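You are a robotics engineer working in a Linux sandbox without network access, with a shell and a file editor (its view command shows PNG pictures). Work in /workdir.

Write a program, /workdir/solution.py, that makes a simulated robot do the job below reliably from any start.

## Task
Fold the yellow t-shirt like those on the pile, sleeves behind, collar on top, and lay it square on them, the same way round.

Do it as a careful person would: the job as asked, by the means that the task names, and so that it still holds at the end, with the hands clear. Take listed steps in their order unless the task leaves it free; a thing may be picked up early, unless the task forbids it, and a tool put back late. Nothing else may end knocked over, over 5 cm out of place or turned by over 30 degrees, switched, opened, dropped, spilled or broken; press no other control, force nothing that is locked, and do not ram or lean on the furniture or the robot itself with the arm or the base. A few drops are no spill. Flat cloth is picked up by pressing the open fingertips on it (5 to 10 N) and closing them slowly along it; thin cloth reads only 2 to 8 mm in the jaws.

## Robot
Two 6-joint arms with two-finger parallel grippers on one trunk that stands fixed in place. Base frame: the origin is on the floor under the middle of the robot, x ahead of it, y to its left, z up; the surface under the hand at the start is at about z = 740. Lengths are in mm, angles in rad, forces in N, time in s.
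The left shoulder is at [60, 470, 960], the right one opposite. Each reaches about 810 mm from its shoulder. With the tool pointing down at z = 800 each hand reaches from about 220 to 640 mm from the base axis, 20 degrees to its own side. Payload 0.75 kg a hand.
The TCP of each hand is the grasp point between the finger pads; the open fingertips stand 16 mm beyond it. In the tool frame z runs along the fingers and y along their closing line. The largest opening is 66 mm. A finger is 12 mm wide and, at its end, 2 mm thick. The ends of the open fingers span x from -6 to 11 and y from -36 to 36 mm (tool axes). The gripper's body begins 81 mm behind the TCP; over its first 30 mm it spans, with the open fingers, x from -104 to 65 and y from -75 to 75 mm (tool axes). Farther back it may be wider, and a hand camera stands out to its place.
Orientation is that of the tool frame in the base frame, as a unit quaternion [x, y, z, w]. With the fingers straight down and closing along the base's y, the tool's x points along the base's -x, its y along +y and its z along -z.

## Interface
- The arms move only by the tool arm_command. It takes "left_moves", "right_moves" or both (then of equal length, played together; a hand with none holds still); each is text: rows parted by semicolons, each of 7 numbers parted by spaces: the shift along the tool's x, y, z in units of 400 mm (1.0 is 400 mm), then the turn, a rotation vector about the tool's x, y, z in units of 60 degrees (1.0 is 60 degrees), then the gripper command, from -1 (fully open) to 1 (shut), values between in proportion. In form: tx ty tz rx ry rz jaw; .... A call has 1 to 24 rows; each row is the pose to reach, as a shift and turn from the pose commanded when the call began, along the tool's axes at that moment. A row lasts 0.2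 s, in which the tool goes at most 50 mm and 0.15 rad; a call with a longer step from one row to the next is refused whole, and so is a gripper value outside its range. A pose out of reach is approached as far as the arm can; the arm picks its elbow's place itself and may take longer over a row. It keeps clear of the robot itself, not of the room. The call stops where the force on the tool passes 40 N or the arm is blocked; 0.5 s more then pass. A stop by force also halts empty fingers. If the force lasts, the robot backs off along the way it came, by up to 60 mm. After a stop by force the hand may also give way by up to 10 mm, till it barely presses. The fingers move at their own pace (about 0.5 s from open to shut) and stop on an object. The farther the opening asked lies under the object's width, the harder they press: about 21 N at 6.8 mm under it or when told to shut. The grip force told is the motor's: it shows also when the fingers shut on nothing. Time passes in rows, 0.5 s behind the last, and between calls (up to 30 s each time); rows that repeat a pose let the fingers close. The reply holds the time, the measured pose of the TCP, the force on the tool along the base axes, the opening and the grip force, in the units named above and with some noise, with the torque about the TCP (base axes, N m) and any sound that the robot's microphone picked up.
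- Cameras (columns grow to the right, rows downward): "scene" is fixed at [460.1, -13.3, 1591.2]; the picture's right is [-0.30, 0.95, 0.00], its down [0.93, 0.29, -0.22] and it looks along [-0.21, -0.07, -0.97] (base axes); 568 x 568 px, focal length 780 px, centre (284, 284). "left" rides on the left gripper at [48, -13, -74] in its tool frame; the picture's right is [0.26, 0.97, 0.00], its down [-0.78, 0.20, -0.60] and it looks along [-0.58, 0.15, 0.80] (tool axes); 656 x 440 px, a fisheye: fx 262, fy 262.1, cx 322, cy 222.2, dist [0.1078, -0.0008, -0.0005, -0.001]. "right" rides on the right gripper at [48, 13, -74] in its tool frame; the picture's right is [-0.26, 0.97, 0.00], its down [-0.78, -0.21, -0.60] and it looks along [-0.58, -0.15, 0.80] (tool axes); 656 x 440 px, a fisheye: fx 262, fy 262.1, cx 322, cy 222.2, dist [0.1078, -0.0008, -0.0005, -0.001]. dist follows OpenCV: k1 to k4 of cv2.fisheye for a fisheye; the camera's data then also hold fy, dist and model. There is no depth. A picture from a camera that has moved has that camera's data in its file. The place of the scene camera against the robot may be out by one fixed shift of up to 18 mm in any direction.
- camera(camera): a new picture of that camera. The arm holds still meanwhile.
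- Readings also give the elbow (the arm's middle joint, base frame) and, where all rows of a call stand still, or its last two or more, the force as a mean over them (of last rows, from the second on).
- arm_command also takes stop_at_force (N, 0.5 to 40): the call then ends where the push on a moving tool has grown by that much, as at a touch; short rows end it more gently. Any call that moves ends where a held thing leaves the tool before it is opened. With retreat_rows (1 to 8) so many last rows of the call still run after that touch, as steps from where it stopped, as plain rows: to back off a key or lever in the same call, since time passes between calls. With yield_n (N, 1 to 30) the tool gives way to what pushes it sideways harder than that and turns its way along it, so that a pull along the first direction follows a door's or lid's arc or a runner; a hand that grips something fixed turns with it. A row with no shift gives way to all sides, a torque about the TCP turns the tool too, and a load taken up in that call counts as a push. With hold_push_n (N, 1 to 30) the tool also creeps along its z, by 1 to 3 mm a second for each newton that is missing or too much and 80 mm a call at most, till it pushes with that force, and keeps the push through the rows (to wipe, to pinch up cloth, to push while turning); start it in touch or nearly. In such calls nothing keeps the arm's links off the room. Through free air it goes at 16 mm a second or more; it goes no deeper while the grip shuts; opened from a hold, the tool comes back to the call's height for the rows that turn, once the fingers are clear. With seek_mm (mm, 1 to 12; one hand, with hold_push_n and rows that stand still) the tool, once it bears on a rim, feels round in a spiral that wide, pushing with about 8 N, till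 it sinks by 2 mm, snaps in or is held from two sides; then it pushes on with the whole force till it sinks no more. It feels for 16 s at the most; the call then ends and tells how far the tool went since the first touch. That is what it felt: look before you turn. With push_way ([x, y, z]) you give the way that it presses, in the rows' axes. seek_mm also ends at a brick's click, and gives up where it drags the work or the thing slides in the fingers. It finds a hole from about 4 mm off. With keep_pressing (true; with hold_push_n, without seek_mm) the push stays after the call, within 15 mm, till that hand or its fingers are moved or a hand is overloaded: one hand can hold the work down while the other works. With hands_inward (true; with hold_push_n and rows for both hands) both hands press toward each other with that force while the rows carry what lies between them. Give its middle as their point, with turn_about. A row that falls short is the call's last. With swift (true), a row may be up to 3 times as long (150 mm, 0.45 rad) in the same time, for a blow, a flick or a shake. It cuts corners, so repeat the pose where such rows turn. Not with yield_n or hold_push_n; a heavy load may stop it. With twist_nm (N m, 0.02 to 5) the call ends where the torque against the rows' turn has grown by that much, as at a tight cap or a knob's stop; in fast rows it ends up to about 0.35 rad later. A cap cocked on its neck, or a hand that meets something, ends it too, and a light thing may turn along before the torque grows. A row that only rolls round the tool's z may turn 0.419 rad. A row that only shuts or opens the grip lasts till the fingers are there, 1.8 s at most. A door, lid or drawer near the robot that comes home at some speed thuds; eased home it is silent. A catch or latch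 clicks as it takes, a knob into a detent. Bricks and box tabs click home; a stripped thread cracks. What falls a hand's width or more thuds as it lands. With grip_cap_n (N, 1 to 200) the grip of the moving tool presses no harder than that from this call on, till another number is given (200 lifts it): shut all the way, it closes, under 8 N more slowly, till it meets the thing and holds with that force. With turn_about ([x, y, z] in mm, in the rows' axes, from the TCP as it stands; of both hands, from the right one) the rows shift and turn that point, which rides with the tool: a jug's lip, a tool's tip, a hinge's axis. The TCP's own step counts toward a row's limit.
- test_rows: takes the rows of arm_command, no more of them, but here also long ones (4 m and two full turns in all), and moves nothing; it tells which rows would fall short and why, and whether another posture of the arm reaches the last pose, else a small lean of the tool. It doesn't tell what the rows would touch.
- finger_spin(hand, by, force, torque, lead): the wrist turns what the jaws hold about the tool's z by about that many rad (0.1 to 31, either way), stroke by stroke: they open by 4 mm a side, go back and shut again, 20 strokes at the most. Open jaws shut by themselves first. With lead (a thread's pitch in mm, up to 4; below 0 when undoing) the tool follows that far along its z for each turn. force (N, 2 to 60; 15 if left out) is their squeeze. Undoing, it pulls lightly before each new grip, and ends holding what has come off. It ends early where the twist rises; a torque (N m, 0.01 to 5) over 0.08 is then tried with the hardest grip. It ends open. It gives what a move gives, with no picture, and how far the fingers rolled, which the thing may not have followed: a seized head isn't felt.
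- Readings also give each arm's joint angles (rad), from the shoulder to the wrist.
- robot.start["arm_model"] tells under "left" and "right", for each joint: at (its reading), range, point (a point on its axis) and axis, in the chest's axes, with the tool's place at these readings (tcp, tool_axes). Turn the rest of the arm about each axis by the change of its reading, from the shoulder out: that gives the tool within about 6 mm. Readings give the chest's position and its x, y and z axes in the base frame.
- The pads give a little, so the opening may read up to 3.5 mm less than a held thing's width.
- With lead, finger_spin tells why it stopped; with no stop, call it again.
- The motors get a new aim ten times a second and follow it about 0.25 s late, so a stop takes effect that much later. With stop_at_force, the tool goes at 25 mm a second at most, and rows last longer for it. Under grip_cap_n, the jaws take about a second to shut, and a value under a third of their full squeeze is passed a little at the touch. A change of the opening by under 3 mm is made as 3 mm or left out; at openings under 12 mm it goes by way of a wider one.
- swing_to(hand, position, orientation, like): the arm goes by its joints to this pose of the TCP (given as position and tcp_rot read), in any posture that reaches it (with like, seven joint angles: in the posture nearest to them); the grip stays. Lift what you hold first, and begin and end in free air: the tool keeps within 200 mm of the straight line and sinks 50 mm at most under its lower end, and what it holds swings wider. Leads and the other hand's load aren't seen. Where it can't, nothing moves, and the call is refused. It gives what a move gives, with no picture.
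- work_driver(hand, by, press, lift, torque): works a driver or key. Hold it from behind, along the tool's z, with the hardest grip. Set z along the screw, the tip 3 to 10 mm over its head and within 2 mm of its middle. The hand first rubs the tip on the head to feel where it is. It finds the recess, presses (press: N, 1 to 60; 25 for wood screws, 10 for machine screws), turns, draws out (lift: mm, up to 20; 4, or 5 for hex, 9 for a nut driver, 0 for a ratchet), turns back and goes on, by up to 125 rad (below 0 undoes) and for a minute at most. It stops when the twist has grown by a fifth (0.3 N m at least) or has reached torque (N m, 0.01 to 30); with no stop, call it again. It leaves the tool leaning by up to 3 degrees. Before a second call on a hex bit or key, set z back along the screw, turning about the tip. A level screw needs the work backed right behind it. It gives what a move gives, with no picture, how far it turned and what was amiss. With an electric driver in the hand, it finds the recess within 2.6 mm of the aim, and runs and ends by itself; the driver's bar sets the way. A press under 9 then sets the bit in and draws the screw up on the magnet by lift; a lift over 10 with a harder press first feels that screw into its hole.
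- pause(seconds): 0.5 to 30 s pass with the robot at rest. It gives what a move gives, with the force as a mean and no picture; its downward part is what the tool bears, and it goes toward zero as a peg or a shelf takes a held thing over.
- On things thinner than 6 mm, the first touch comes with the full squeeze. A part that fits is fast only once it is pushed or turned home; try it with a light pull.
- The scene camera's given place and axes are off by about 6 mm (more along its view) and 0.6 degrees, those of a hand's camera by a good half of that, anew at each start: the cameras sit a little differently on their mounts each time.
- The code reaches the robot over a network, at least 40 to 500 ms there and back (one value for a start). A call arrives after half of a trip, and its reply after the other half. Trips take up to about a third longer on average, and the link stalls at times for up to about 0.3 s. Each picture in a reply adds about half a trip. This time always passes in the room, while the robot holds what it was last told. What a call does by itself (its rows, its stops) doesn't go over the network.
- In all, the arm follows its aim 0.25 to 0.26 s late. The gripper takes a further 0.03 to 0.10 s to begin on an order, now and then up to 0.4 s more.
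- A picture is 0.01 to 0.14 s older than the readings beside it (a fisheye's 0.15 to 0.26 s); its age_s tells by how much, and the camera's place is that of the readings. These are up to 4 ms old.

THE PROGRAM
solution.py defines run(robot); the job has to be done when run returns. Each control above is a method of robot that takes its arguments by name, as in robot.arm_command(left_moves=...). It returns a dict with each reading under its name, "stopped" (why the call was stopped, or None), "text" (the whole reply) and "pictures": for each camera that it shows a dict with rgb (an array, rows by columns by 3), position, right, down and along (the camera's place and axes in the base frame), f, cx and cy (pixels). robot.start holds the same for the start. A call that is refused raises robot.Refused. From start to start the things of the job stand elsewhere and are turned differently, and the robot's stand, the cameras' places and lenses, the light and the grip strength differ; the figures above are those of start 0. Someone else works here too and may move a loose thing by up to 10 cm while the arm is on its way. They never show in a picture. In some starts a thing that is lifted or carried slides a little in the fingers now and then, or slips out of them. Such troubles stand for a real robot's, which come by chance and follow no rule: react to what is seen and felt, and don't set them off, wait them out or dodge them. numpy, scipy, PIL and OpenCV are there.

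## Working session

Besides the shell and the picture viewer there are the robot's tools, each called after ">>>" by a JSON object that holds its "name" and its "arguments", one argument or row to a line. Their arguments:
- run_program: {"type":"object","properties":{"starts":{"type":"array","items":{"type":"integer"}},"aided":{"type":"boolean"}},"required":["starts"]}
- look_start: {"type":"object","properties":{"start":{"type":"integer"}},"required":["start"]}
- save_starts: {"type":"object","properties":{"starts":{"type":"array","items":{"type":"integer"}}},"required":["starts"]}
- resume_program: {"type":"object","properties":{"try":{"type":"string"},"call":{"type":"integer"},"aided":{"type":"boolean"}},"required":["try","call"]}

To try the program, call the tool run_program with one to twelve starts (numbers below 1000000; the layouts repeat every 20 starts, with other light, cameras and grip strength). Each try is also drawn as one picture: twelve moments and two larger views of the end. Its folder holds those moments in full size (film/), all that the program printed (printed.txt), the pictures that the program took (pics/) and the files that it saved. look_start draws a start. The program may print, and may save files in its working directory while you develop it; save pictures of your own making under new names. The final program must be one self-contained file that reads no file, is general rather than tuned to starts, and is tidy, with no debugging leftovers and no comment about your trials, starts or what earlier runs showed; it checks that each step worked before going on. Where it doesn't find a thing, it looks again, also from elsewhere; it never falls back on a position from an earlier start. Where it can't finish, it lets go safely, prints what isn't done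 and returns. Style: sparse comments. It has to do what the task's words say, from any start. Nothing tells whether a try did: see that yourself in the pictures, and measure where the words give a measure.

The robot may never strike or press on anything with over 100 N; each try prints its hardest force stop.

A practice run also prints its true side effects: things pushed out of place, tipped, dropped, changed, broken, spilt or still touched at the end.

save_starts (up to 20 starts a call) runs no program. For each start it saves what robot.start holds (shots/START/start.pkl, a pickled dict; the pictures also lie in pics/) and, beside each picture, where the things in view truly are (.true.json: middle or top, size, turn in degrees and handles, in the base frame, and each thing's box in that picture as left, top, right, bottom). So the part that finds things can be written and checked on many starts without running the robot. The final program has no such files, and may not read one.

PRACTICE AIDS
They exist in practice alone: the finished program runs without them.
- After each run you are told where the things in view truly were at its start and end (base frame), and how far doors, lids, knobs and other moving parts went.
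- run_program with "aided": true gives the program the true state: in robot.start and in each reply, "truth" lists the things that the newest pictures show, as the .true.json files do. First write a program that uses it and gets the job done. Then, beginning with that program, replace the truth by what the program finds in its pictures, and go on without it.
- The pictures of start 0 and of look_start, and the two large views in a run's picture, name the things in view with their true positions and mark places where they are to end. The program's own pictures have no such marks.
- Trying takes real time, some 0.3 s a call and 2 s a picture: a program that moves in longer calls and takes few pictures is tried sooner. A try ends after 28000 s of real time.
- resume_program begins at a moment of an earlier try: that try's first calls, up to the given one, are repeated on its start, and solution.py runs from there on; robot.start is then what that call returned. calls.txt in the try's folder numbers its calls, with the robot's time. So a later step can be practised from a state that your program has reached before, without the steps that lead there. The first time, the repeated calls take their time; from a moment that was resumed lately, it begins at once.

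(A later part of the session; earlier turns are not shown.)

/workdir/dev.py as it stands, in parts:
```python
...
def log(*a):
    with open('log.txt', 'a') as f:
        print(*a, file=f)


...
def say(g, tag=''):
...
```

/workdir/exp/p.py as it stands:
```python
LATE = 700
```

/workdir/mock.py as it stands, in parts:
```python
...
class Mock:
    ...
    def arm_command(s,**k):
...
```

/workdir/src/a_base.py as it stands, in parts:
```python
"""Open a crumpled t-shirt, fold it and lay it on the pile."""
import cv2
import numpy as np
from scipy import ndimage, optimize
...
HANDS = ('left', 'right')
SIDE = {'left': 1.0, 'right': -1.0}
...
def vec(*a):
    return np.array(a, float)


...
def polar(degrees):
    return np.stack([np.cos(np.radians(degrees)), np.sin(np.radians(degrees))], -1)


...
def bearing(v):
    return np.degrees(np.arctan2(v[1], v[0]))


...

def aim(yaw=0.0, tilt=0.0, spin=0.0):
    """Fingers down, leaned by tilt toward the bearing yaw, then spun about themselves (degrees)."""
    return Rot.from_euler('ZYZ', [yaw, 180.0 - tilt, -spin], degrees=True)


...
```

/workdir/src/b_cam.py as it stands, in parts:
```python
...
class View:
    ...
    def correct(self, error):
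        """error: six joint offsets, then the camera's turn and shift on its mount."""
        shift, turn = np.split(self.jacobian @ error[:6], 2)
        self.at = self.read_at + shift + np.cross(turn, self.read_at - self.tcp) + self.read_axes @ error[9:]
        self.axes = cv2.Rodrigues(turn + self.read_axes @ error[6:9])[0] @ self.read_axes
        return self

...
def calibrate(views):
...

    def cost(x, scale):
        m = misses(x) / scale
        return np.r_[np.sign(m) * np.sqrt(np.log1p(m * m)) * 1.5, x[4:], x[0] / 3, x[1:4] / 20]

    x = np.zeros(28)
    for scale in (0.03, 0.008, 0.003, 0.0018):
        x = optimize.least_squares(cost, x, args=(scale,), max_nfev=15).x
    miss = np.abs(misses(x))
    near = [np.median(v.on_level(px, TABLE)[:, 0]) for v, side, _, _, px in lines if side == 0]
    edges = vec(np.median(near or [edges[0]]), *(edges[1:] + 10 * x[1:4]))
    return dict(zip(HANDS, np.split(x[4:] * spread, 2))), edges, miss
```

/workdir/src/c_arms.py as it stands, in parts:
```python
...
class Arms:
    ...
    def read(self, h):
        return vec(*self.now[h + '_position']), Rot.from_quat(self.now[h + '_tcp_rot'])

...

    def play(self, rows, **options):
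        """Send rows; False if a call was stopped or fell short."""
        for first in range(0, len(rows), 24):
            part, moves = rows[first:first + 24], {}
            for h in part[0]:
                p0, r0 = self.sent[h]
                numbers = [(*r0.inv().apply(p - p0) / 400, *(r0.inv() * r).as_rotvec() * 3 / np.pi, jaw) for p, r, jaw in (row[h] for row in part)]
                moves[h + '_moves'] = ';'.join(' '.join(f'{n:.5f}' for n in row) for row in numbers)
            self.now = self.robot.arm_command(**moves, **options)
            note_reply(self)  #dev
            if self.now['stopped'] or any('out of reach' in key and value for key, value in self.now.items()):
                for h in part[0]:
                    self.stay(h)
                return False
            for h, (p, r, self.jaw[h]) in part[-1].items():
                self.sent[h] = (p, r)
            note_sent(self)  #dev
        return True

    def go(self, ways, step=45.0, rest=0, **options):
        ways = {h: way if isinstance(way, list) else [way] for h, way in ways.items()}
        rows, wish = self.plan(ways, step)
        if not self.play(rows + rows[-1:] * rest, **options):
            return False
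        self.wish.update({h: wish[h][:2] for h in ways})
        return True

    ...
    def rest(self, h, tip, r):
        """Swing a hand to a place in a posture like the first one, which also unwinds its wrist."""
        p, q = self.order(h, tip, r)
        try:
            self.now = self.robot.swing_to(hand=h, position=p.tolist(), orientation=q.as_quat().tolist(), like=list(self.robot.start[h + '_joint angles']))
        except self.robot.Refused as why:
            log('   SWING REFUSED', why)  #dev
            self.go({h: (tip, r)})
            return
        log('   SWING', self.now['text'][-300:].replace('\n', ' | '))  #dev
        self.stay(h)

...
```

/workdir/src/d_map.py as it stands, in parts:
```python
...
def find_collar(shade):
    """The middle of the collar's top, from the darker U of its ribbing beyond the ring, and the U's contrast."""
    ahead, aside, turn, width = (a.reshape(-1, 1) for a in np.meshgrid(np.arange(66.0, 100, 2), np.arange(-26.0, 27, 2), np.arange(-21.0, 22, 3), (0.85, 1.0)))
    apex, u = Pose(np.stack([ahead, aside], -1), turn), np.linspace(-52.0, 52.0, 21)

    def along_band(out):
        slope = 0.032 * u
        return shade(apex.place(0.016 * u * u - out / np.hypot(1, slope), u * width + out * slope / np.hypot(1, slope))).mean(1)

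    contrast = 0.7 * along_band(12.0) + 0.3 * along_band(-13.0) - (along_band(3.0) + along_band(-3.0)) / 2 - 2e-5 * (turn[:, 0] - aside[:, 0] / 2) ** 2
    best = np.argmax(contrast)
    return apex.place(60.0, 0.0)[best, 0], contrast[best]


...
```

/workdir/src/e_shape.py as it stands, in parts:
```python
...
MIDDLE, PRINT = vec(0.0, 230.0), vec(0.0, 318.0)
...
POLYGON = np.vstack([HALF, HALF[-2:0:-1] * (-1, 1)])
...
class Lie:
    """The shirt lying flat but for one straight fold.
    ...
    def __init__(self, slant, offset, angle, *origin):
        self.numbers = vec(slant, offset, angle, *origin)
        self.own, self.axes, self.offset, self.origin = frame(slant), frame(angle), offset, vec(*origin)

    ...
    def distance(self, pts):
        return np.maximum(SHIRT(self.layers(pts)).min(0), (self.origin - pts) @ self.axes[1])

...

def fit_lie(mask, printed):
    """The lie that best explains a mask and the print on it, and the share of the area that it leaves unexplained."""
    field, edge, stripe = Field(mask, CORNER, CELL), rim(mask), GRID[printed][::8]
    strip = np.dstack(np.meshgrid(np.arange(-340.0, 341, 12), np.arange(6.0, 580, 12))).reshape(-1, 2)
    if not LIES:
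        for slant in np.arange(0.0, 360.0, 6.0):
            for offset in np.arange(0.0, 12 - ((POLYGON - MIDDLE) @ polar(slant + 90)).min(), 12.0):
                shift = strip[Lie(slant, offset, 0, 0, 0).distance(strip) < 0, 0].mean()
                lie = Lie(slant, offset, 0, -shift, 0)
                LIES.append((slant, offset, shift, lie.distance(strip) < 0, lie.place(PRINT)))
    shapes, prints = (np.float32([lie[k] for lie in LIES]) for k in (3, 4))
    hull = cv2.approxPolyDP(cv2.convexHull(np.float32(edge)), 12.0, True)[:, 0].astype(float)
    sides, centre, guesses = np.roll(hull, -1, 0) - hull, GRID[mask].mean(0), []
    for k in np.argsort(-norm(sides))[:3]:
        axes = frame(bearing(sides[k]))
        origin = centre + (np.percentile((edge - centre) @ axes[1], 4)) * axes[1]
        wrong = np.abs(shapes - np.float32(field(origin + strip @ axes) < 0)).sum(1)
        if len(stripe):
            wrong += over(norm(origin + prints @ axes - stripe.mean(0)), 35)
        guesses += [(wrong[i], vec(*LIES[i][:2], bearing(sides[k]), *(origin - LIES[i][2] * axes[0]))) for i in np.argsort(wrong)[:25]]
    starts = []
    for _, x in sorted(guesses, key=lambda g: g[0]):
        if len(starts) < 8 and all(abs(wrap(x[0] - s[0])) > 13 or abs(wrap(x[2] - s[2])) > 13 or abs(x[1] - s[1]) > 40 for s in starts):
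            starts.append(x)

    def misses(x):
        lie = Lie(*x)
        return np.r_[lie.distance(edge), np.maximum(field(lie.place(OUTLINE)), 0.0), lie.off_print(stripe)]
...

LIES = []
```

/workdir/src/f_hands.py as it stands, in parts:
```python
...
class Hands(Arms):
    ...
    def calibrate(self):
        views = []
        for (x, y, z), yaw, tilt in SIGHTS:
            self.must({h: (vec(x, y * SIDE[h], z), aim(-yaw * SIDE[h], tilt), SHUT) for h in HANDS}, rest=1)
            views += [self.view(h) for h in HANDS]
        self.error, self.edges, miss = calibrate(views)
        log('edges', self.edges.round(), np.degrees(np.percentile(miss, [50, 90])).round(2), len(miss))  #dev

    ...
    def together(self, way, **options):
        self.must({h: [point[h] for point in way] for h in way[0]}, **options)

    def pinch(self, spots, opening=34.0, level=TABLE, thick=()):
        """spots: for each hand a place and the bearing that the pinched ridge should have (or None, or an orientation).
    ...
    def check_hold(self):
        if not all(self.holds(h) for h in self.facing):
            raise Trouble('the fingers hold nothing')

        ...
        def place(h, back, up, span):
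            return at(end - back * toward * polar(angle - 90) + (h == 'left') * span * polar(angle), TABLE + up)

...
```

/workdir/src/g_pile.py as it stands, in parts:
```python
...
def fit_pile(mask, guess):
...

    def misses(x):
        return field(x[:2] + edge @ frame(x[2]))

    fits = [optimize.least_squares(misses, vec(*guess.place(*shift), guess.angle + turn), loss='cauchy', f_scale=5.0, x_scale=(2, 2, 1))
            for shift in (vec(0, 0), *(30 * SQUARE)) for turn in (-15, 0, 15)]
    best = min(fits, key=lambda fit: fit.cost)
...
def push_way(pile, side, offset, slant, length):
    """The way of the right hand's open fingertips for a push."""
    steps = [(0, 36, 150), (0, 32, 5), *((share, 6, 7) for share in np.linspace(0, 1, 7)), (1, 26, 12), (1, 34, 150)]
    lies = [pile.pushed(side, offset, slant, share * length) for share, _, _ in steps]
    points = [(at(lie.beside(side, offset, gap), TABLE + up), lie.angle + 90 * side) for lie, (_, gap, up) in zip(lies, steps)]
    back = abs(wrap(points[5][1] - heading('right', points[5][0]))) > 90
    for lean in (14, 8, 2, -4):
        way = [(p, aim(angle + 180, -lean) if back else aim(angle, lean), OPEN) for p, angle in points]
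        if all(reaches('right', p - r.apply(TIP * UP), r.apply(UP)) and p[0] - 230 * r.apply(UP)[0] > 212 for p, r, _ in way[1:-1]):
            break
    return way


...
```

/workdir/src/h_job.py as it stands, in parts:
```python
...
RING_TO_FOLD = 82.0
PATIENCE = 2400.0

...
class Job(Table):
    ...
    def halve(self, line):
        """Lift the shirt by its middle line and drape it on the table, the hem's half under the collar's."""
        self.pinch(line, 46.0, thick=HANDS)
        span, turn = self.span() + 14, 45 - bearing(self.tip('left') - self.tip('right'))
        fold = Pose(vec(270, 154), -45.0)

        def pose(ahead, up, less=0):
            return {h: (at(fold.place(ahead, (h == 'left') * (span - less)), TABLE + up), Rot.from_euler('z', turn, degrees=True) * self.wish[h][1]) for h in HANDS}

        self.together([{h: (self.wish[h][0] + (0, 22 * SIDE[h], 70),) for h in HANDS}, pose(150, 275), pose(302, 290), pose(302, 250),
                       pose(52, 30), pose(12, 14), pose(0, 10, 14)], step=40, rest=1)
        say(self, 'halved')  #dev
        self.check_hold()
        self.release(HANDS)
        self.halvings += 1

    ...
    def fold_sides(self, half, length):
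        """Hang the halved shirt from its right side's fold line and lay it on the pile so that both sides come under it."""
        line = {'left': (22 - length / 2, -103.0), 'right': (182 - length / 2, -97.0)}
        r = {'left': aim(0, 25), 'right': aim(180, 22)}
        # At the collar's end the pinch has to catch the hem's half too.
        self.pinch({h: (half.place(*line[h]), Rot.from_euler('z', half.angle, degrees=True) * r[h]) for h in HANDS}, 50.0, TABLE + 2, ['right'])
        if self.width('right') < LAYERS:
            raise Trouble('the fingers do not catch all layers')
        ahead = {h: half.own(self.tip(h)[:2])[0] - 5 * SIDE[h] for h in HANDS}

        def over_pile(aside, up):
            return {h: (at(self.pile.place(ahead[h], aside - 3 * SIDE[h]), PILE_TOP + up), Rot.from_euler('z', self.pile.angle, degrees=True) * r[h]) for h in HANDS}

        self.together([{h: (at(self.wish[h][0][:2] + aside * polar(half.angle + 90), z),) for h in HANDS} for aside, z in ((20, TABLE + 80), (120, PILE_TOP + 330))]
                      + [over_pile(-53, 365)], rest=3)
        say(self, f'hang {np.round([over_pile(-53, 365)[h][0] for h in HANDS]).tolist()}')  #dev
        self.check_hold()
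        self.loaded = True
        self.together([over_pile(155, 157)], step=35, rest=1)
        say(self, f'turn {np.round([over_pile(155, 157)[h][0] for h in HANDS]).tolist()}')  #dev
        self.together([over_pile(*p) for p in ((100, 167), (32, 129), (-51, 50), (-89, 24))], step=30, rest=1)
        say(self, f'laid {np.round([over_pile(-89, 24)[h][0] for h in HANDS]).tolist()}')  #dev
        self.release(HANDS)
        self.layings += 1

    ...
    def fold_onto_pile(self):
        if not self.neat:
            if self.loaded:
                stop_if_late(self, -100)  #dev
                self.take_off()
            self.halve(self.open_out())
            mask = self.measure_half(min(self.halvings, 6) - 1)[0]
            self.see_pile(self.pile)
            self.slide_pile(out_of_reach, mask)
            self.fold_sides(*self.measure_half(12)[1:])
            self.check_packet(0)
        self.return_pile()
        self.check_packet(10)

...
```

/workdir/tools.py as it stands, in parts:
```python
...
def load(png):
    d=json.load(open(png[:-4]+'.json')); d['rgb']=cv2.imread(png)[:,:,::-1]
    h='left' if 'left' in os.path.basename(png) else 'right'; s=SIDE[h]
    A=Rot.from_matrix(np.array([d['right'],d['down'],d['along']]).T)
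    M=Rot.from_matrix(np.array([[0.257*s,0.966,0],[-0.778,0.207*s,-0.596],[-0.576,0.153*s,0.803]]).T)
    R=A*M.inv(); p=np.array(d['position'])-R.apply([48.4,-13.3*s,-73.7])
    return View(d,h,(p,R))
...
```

```bash
cd /workdir && mkdir -p old/src057 && cp src/*.py old/src057/ && python - <<'E'
import re
def sub(f,a,b,n=1):
    s=open(f).read(); assert s.count(a)>=1,(f,a); open(f,'w').write(s.replace(a,b) if n==0 else s.replace(a,b,n))
J='src/h_job.py'
sub(J,"self.pinch(line, 46.0, thick=HANDS)","self.pinch(line, 44.0)")
sub(J,"""        self.together([{h: (self.wish[h][0] + (0, 22 * SIDE[h], 70),) for h in HANDS}, pose(150, 275), pose(302, 290), pose(302, 250),
                       pose(52, 30), pose(12, 14), pose(0, 10, 14)], step=40, rest=1)
        say(self, 'halved')  #dev
        self.check_hold()
""","""        lift = {h: (self.wish[h][0] + (0, 22 * SIDE[h], 70),) for h in HANDS}
        drape = [pose(*p) for p in ((150, 275), (310, 285), (300, 250), (180, 165), (90, 60), (45, 22), (12, 14))]
        # Each further draping draws the lower half out flatter.
        for first, less in ((lift, 0), (pose(50, 110), 0), (pose(50, 110), 14)):
            self.together([first, *drape, pose(0, 10, less)], step=40, rest=1)
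            self.check_hold()
        say(self, 'halved')  #dev
""")
sub(J,"min(self.halvings, 6) - 1","min(2 * self.halvings, 7)")
sub(J,"(22 - length / 2, -103.0), 'right': (182 - length / 2, -97.0)","(22 - length / 2, -104.0), 'right': (182 - length / 2, -100.0)")
sub(J,"PATIENCE = 2400.0","PATIENCE = 3000.0")
sub('src/g_pile.py',"(0, 32, 5), *((share, 6, 7) for share in np.linspace(0, 1, 7)), (1, 26, 12)","(0, 32, 6), *((share, 6, 10) for share in np.linspace(0, 1, 7)), (1, 26, 14)")
sub('src/d_map.py',"np.arange(66.0, 100, 2)","np.arange(66.0, 88, 2)")
# tidying
sub('src/a_base.py','''def aim(yaw=0.0, tilt=0.0, spin=0.0):
    """Fingers down, leaned by tilt toward the bearing yaw, then spun about themselves (degrees)."""
    return Rot.from_euler('ZYZ', [yaw, 180.0 - tilt, -spin], degrees=True)''','''def aim(yaw, tilt=0.0):
    """Fingers down, leaned by tilt toward the bearing yaw (degrees)."""
    return Rot.from_euler('ZY', [yaw, 180.0 - tilt], degrees=True)''')
sub('src/a_base.py',"import cv2\n","from functools import lru_cache\n\nimport cv2\n")
sub('src/b_cam.py',"    miss = np.abs(misses(x))\n    near =","    error = correct(x)\n    near =")
sub('src/b_cam.py',"""    def misses(x):
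        error = dict(zip(HANDS, np.split(x[4:] * spread, 2)))
        for v in views:
            v.correct(error[v.hand])
        axes =""","""    def correct(x):
        error = dict(zip(HANDS, np.split(x[4:] * spread, 2)))
        for v in views:
            v.correct(error[v.hand])
        return error

    def misses(x):
        correct(x)
        axes =""")
sub('src/b_cam.py',"""    edges = vec(np.median(near or [edges[0]]), *(edges[1:] + 10 * x[1:4]))
    return dict(zip(HANDS, np.split(x[4:] * spread, 2))), edges, miss""","""    return error, vec(np.median(near or [edges[0]]), *(edges[1:] + 10 * x[1:4]))""")
sub('src/f_hands.py',"self.error, self.edges, miss = calibrate(views)","self.error, self.edges = calibrate(views)")
sub('src/f_hands.py',", np.degrees(np.percentile(miss, [50, 90])).round(2), len(miss))  #dev",")  #dev")
sub('src/c_arms.py',"def play(self, rows, **options):","def play(self, rows):")
sub('src/c_arms.py',"arm_command(**moves, **options)","arm_command(**moves)")
sub('src/c_arms.py',"def go(self, ways, step=45.0, rest=0, **options):","def go(self, ways, step=45.0, rest=0):")
sub('src/c_arms.py',"rows[-1:] * rest, **options)","rows[-1:] * rest)")
sub('src/c_arms.py',"        except self.robot.Refused as why:\n            log('   SWING REFUSED', why)  #dev\n","        except self.robot.Refused:\n            log('   SWING REFUSED')  #dev\n")
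E2='src/e_shape.py'
sub(E2,'''def fit_lie(mask, printed):''','''@lru_cache
def some_lies():
    """Points beside a fold; and for many lies their slant, offset and shift along the fold, the points covered and the print's place."""
    strip, lies = np.dstack(np.meshgrid(np.arange(-340.0, 341, 12), np.arange(6.0, 580, 12))).reshape(-1, 2), []
    for slant in np.arange(0.0, 360.0, 6.0):
        for offset in np.arange(0.0, 12 - ((POLYGON - MIDDLE) @ polar(slant + 90)).min(), 12.0):
            shift = strip[Lie(slant, offset, 0, 0, 0).distance(strip) < 0, 0].mean()
            lie = Lie(slant, offset, 0, -shift, 0)
            lies.append(((slant, offset, shift), lie.distance(strip) < 0, lie.place(PRINT)))
    return (strip, *map(np.float32, zip(*lies)))


def fit_lie(mask, printed):''')
s=open(E2).read()
a=s.index("    strip = np.dstack(np.meshgrid(np.arange(-340.0, 341, 12), np.arange(6.0, 580, 12))).reshape(-1, 2)\n    if not LIES"); b=s.index("    hull = cv2.approxPolyDP")
s=s[:a]+"    strip, folds, shapes, prints = some_lies()\n"+s[b:]
s=s.replace("vec(*LIES[i][:2], bearing(sides[k]), *(origin - LIES[i][2] * axes[0]))","vec(*folds[i, :2], bearing(sides[k]), *(origin - folds[i, 2] * axes[0]))").replace("\n\nLIES = []\n","")
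s=s.replace("        self.numbers = vec(slant, offset, angle, *origin)\n","        self.numbers = vec(slant, offset, angle, *origin)  #dev\n")
open(E2,'w').write(s)
E
grep -n "aim(" src/*.py | grep -E "aim\([^()]*,[^()]*,[^()]*\)" ; grep -n "aim()" src/*.py; grep -n "LIES" src/*.py *.py | head; tail -5 src/e_shape.py; python --version; echo "LATE = 1500" > exp/p.py; python build.py dev exp/p.py && timeout 550 python dry4.py 2>&1 | tail -8; tail -5 /tmp/mock/log.txt | cut -c1-150; rm -rf v/claim*
```

```text
solution.py:605:    if not LIES:
solution.py:610:                LIES.append((slant, offset, shift, lie.distance(strip) < 0, lie.place(PRINT)))
solution.py:611:    shapes, prints = (np.float32([lie[k] for lie in LIES]) for k in (3, 4))
solution.py:620:        guesses += [(wrong[i], vec(*LIES[i][:2], bearing(sides[k]), *(origin - LIES[i][2] * axes[0]))) for i in np.argsort(wrong)[:25]]
solution.py:658:LIES = []
def shoulders_bearing(mask, guess):
    """The bearing of the shirt's collar by the outline of its shoulders; guess is the pose of its middle."""
    field, (aside, ahead) = Field(mask, CORNER, CELL), (OUTLINE[(OUTLINE[:, 1] > 380) & (np.abs(OUTLINE[:, 0]) < 145)] - MIDDLE).T
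    return optimize.least_squares(lambda x: field(Pose(x[:2], x[2]).place(ahead, aside)), vec(*guess.middle, guess.angle),
                                  loss='soft_l1', f_scale=3.0, x_scale=(3, 3, 1)).x[2]
Python 3.13.15
1484 lines
Trouble: the shirt does not lie neatly on the pile
Done: the shirt lies folded on the pile.
592.2000000000004 211
   plan [[3.0, -42.27, 0.04, 198.45]] 20
[568.8 20s] low | l [ 270  300 1235] d[0 0 0] F[0 0 0] w3.0 | r [ 508 -157  746] d[0 0 0] F[-1  0  0] w66.0
  pile [ 420. -480.] 10
[592.2 20s] packet [ 420. -480.] 10 before [ 420. -480.] 10 | l [ 270  300 1235] d[0 0 0] F[0 0 0] w3.0 | r [ 330 -480 1150] d[0 0 0] F[-1  0  0] w3.0
   FAULT 0
```

```bash
cd /workdir && cat > /tmp/t.py <<'E'
import sys,pickle,os
sys.path.insert(0,'/workdir'); os.chdir('/tmp')
import solution as S, numpy as np, time
for f in ('057_start80/rec003','057_start85/rec010','057_start91/rec009'):
    r=pickle.load(open(f'/workdir/runs/{f}.pkl','rb'))
    t=time.time(); lie,m=S.fit_lie(r['mask'],r['mask']&False); print(lie.numbers.round(),round(m,3),round(time.time()-t,1))
print(S.aim(30,20).as_quat(), S.Rot.from_euler('ZYZ',[30,160,0],degrees=True).as_quat())
E
python /tmp/t.py
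```

```text
[319.  48.  98. 614.  76.] 0.045 4.5
[ 41.  65.  99. 624.  82.] 0.077 0.5
[ 51.   7.  95. 643. 101.] 0.212 0.7
[-0.254887    0.95125124  0.04494346  0.16773126] [-0.254887    0.95125124  0.04494346  0.16773126]
```

>>> {"name": "run_program", "arguments": {
  "starts": [92,93,94,95,96,97,98,99,100,101,102,103],
  "aided": true
}}

```text
start 92: the program ran to its end; ended at 395 s after 199 calls; force stops 0; side effects: none; picture: runs/058_start92/film.png
truly, at the start (base frame, mm): yellow t-shirt middle [382.0, 55.0, 775.0], its own corners (two of the hem, then the upper outer ends) [[303.0, 35.0, 742.0], [370.0, 75.0, 741.0], [426.0, -35.0, 741.0], [302.0, 106.0, 743.0]], the middle of its top edge [485.0, 32.0, 742.0], 17% lying open; folded yellow t-shirt middle [476.0, -235.0, 771.0], turned -83.0 degrees; folded yellow t-shirt middle [488.0, -225.0, 750.0], turned -86.0 degrees
truly, at the end (base frame, mm): yellow t-shirt middle [475.0, -238.0, 794.0], its own corners (two of the hem, then the upper outer ends) [[582.0, -212.0, 783.0], [541.0, -275.0, 790.0], [490.0, -220.0, 797.0], [511.0, -246.0, 782.0]], the middle of its top edge [606.0, -243.0, 787.0], 30% lying open; folded yellow t-shirt middle [480.0, -237.0, 771.0], turned -91.0 degrees; folded yellow t-shirt middle [481.0, -244.0, 750.0], turned -94.0 degrees
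Done: the shirt lies folded on the pile.

start 93: the program ran to its end; ended at 1565 s after 710 calls; force stops 0; side effects: none; picture: runs/058_start93/film.png
truly, at the start (base frame, mm): yellow t-shirt middle [445.0, 217.0, 775.0], its own corners (two of the hem, then the upper outer ends) [[365.0, 218.0, 742.0], [440.0, 239.0, 741.0], [465.0, 118.0, 741.0], [382.0, 287.0, 743.0]], the middle of its top edge [540.0, 168.0, 742.0], 17% lying open; folded yellow t-shirt middle [425.0, -195.0, 771.0], turned -82.0 degrees; folded yellow t-shirt middle [437.0, -184.0, 750.0], turned -85.0 degrees
truly, at the end (base frame, mm): yellow t-shirt middle [513.0, 29.0, 748.0], its own corners (two of the hem, then the upper outer ends) [[524.0, 95.0, 742.0], [576.0, 312.0, 747.0], [287.0, 124.0, 749.0], [609.0, -210.0, 741.0]], the middle of its top edge [415.0, -98.0, 742.0], 55% lying open
Trouble: the shirt does not lie neatly on the pile
Trouble: an arm did not get to its place
Trouble: an arm did not get to its place
Trouble: the fingers hold nothing
Trouble: late
Not done: the shirt does not lie neatly folded on the pile.

start 94: the program ran to its end; ended at 1573 s after 717 calls; force stops 0; side effects: none; picture: runs/058_start94/film.png
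truly, at the start (base frame, mm): yellow t-shirt middle [416.0, -13.0, 775.0], its own corners (two of the hem, then the upper outer ends) [[336.0, -5.0, 742.0], [413.0, 10.0, 741.0], [429.0, -112.0, 741.0], [359.0, 62.0, 743.0]], the middle of its top edge [507.0, -69.0, 742.0], 17% lying open; folded yellow t-shirt middle [460.0, -315.0, 771.0], turned -87.0 degrees; folded yellow t-shirt middle [471.0, -308.0, 750.0], turned -89.0 degrees
truly, at the end (base frame, mm): yellow t-shirt middle [550.0, 101.0, 748.0], its own corners (two of the hem, then the upper outer ends) [[657.0, -200.0, 753.0], [419.0, 21.0, 755.0], [545.0, 341.0, 763.0], [386.0, -6.0, 750.0]], the middle of its top edge [483.0, 255.0, 742.0], 49% lying open; folded yellow t-shirt middle [457.0, -328.0, 771.0], turned -92.0 degrees; folded yellow t-shirt middle [466.0, -326.0, 750.0], turned -95.0 degrees
Trouble: an arm did not get to its place
Trouble: an arm did not get to its place
Trouble: an arm did not get to its place
Trouble: an arm did not get to its place
Trouble: an arm did not get to its place
Trouble: the fingers hold nothing
Trouble: late
Not done: the shirt does not lie neatly folded on the pile.

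start 95: the program ran to its end; ended at 1205 s after 531 calls; force stops 0; side effects: none; picture: runs/058_start95/film.png
truly, at the start (base frame, mm): yellow t-shirt middle [414.0, -48.0, 775.0], its own corners (two of the hem, then the upper outer ends) [[333.0, -49.0, 742.0], [408.0, -26.0, 741.0], [436.0, -146.0, 741.0], [349.0, 21.0, 743.0]], the middle of its top edge [510.0, -95.0, 742.0], 17% lying open; folded yellow t-shirt middle [429.0, -446.0, 771.0], turned -63.0 degrees; folded yellow t-shirt middle [436.0, -438.0, 750.0], turned -66.0 degrees
truly, at the end (base frame, mm): yellow t-shirt middle [410.0, -447.0, 793.0], its own corners (two of the hem, then the upper outer ends) [[508.0, -387.0, 783.0], [516.0, -438.0, 790.0], [411.0, -405.0, 794.0], [426.0, -475.0, 782.0]], the middle of its top edge [528.0, -398.0, 794.0], 30% lying open; folded yellow t-shirt middle [417.0, -441.0, 771.0], turned -69.0 degrees; folded yellow t-shirt middle [422.0, -435.0, 750.0], turned -71.0 degrees
Trouble: the shirt does not lie neatly on the pile
Done: the shirt lies folded on the pile.

start 96: the program ran to its end; ended at 407 s after 187 calls; force stops 0; side effects: none; picture: runs/058_start96/film.png
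truly, at the start (base frame, mm): yellow t-shirt middle [450.0, 26.0, 775.0], its own corners (two of the hem, then the upper outer ends) [[370.0, 26.0, 742.0], [445.0, 48.0, 741.0], [471.0, -72.0, 741.0], [387.0, 96.0, 743.0]], the middle of its top edge [545.0, -23.0, 742.0], 18% lying open; folded yellow t-shirt middle [474.0, -434.0, 771.0], turned -96.0 degrees; folded yellow t-shirt middle [483.0, -436.0, 750.0], turned -98.0 degrees
truly, at the end (base frame, mm): yellow t-shirt middle [476.0, -428.0, 795.0], its own corners (two of the hem, then the upper outer ends) [[573.0, -438.0, 784.0], [558.0, -503.0, 788.0], [498.0, -491.0, 795.0], [495.0, -447.0, 789.0]], the middle of its top edge [594.0, -458.0, 782.0], 28% lying open; folded yellow t-shirt middle [474.0, -425.0, 771.0], turned -100.0 degrees; folded yellow t-shirt middle [475.0, -429.0, 750.0], turned -103.0 degrees
Done: the shirt lies folded on the pile.

start 97: the program ran to its end; ended at 1583 s after 680 calls; force stops 0; side effects: none; picture: runs/058_start97/film.png
truly, at the start (base frame, mm): yellow t-shirt middle [498.0, -99.0, 775.0], its own corners (two of the hem, then the upper outer ends) [[424.0, -66.0, 742.0], [502.0, -76.0, 741.0], [478.0, -197.0, 741.0], [467.0, -9.0, 743.0]], the middle of its top edge [566.0, -180.0, 742.0], 17% lying open; folded yellow t-shirt middle [395.0, -525.0, 771.0], turned -110.0 degrees; folded yellow t-shirt middle [405.0, -523.0, 750.0], turned -112.0 degrees
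truly, at the end (base frame, mm): yellow t-shirt middle [381.0, -518.0, 795.0], its own corners (two of the hem, then the upper outer ends) [[416.0, -552.0, 786.0], [459.0, -632.0, 782.0], [383.0, -589.0, 786.0], [382.0, -529.0, 782.0]], the middle of its top edge [489.0, -564.0, 787.0], 28% lying open; folded yellow t-shirt middle [389.0, -519.0, 771.0], turned -116.0 degrees; folded yellow t-shirt middle [392.0, -517.0, 750.0], turned -115.0 degrees
Trouble: the shirt is not halved evenly
Trouble: the shirt does not lie neatly on the pile
Done: the shirt lies folded on the pile.

start 98: the program ran to its end; ended at 1545 s after 682 calls; force stops 0; side effects: none; picture: runs/058_start98/film.png
truly, at the start (base frame, mm): yellow t-shirt middle [444.0, 23.0, 775.0], its own corners (two of the hem, then the upper outer ends) [[364.0, 15.0, 742.0], [436.0, 44.0, 741.0], [475.0, -73.0, 741.0], [374.0, 86.0, 743.0]], the middle of its top edge [543.0, -15.0, 742.0], 17% lying open; folded yellow t-shirt middle [420.0, -461.0, 771.0], turned -115.0 degrees; folded yellow t-shirt middle [430.0, -457.0, 750.0], turned -118.0 degrees
truly, at the end (base frame, mm): yellow t-shirt middle [517.0, 26.0, 749.0], its own corners (two of the hem, then the upper outer ends) [[459.0, 115.0, 773.0], [560.0, 289.0, 742.0], [300.0, 118.0, 741.0], [649.0, -184.0, 751.0]], the middle of its top edge [453.0, -121.0, 742.0], 60% lying open; folded yellow t-shirt middle [420.0, -461.0, 771.0], turned -115.0 degrees; folded yellow t-shirt middle [430.0, -457.0, 750.0], turned -118.0 degrees
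Trouble: an arm did not get to its place
Trouble: an arm did not get to its place
Trouble: stopped in row 1 (right hand): the held thing left the tool; the commanded pose is now the measured one
Trouble: stopped in row 1 (right hand): the held thing left the tool; the commanded pose is now the measured one
Trouble: an arm did not get to its place
Trouble: late
Not done: the shirt does not lie neatly folded on the pile.

start 99: the program ran to its end; ended at 385 s after 191 calls; force stops 0; side effects: none; picture: runs/058_start99/film.png
truly, at the start (base frame, mm): yellow t-shirt middle [456.0, 15.0, 775.0], its own corners (two of the hem, then the upper outer ends) [[377.0, 2.0, 742.0], [447.0, 36.0, 741.0], [494.0, -78.0, 741.0], [381.0, 73.0, 743.0]], the middle of its top edge [558.0, -16.0, 742.0], 17% lying open
truly, at the end (base frame, mm): yellow t-shirt middle [440.0, -392.0, 794.0], its own corners (two of the hem, then the upper outer ends) [[528.0, -373.0, 783.0], [560.0, -424.0, 789.0], [458.0, -359.0, 791.0], [435.0, -421.0, 787.0]], the middle of its top edge [557.0, -363.0, 797.0], 28% lying open; folded yellow t-shirt middle [454.0, -386.0, 771.0], turned -82.0 degrees; folded yellow t-shirt middle [452.0, -375.0, 750.0], turned -82.0 degrees
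Done: the shirt lies folded on the pile.

start 100: the program ran to its end; ended at 430 s after 221 calls; force stops 0; side effects: none; picture: runs/058_start100/film.png
truly, at the start (base frame, mm): yellow t-shirt middle [479.0, -2.0, 775.0], its own corners (two of the hem, then the upper outer ends) [[399.0, -7.0, 742.0], [472.0, 20.0, 741.0], [508.0, -98.0, 741.0], [410.0, 63.0, 743.0]], the middle of its top edge [578.0, -42.0, 742.0], 17% lying open; folded yellow t-shirt middle [491.0, -426.0, 771.0], turned -102.0 degrees; folded yellow t-shirt middle [501.0, -429.0, 750.0], turned -105.0 degrees
truly, at the end (base frame, mm): yellow t-shirt middle [472.0, -414.0, 793.0], its own corners (two of the hem, then the upper outer ends) [[587.0, -408.0, 783.0], [576.0, -469.0, 783.0], [482.0, -385.0, 790.0], [465.0, -443.0, 782.0]], the middle of its top edge [585.0, -442.0, 790.0], 29% lying open; folded yellow t-shirt middle [489.0, -413.0, 771.0], turned -104.0 degrees; folded yellow t-shirt middle [486.0, -420.0, 750.0], turned -105.0 degrees
Done: the shirt lies folded on the pile.

start 101: the program ran to its end; ended at 473 s after 214 calls; force stops 0; side effects: none; picture: runs/058_start101/film.png
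truly, at the start (base frame, mm): yellow t-shirt middle [465.0, -5.0, 775.0], its own corners (two of the hem, then the upper outer ends) [[389.0, -34.0, 742.0], [452.0, 14.0, 741.0], [520.0, -89.0, 741.0], [380.0, 37.0, 743.0]], the middle of its top edge [571.0, -15.0, 742.0], 17% lying open; folded yellow t-shirt middle [398.0, -517.0, 771.0], turned -108.0 degrees; folded yellow t-shirt middle [407.0, -516.0, 750.0], turned -111.0 degrees
truly, at the end (base frame, mm): yellow t-shirt middle [381.0, -507.0, 795.0], its own corners (two of the hem, then the upper outer ends) [[484.0, -526.0, 783.0], [473.0, -579.0, 789.0], [379.0, -594.0, 794.0], [378.0, -512.0, 790.0]], the middle of its top edge [493.0, -545.0, 788.0], 28% lying open; folded yellow t-shirt middle [396.0, -509.0, 771.0], turned -114.0 degrees; folded yellow t-shirt middle [399.0, -505.0, 750.0], turned -114.0 degrees
Done: the shirt lies folded on the pile.

start 102: the program ran to its end; ended at 1611 s after 725 calls; force stops 0; side effects: none; picture: runs/058_start102/film.png
truly, at the start (base frame, mm): yellow t-shirt middle [393.0, -13.0, 775.0], its own corners (two of the hem, then the upper outer ends) [[313.0, -20.0, 742.0], [385.0, 9.0, 741.0], [424.0, -108.0, 741.0], [323.0, 51.0, 743.0]], the middle of its top edge [492.0, -51.0, 742.0], 17% lying open; folded yellow t-shirt middle [425.0, -337.0, 771.0], turned -100.0 degrees; folded yellow t-shirt middle [435.0, -341.0, 750.0], turned -103.0 degrees
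truly, at the end (base frame, mm): yellow t-shirt middle [413.0, -342.0, 796.0], its own corners (two of the hem, then the upper outer ends) [[463.0, -390.0, 783.0], [516.0, -393.0, 783.0], [451.0, -323.0, 795.0], [422.0, -362.0, 782.0]], the middle of its top edge [532.0, -396.0, 785.0], 28% lying open; folded yellow t-shirt middle [421.0, -347.0, 771.0], turned -106.0 degrees; folded yellow t-shirt middle [432.0, -348.0, 750.0], turned -105.0 degrees
Trouble: an arm did not get to its place
Trouble: an arm did not get to its place
Trouble: an arm did not get to its place
Trouble: an arm did not get to its place
Done: the shirt lies folded on the pile.

start 103: the program ran to its end; ended at 1532 s after 739 calls; force stops 0; side effects: none; picture: runs/058_start103/film.png
truly, at the start (base frame, mm): yellow t-shirt middle [466.0, 107.0, 775.0], its own corners (two of the hem, then the upper outer ends) [[388.0, 126.0, 742.0], [466.0, 130.0, 741.0], [464.0, 7.0, 741.0], [421.0, 190.0, 743.0]], the middle of its top edge [548.0, 38.0, 742.0], 17% lying open; folded yellow t-shirt middle [399.0, -302.0, 771.0], turned -104.0 degrees; folded yellow t-shirt middle [409.0, -303.0, 750.0], turned -107.0 degrees
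truly, at the end (base frame, mm): yellow t-shirt middle [516.0, 88.0, 746.0], its own corners (two of the hem, then the upper outer ends) [[664.0, -186.0, 742.0], [421.0, 4.0, 755.0], [545.0, 339.0, 755.0], [334.0, -62.0, 741.0]], the middle of its top edge [392.0, 211.0, 742.0], 60% lying open
Trouble: stopped in row 1 (left hand): the held thing left the tool; the commanded pose is now the measured one
Trouble: an arm did not get to its place
Trouble: an arm did not get to its place
Trouble: an arm did not get to its place
Trouble: an arm did not get to its place
Trouble: an arm did not get to its place
Trouble: late
Not done: the shirt does not lie neatly folded on the pile.
```

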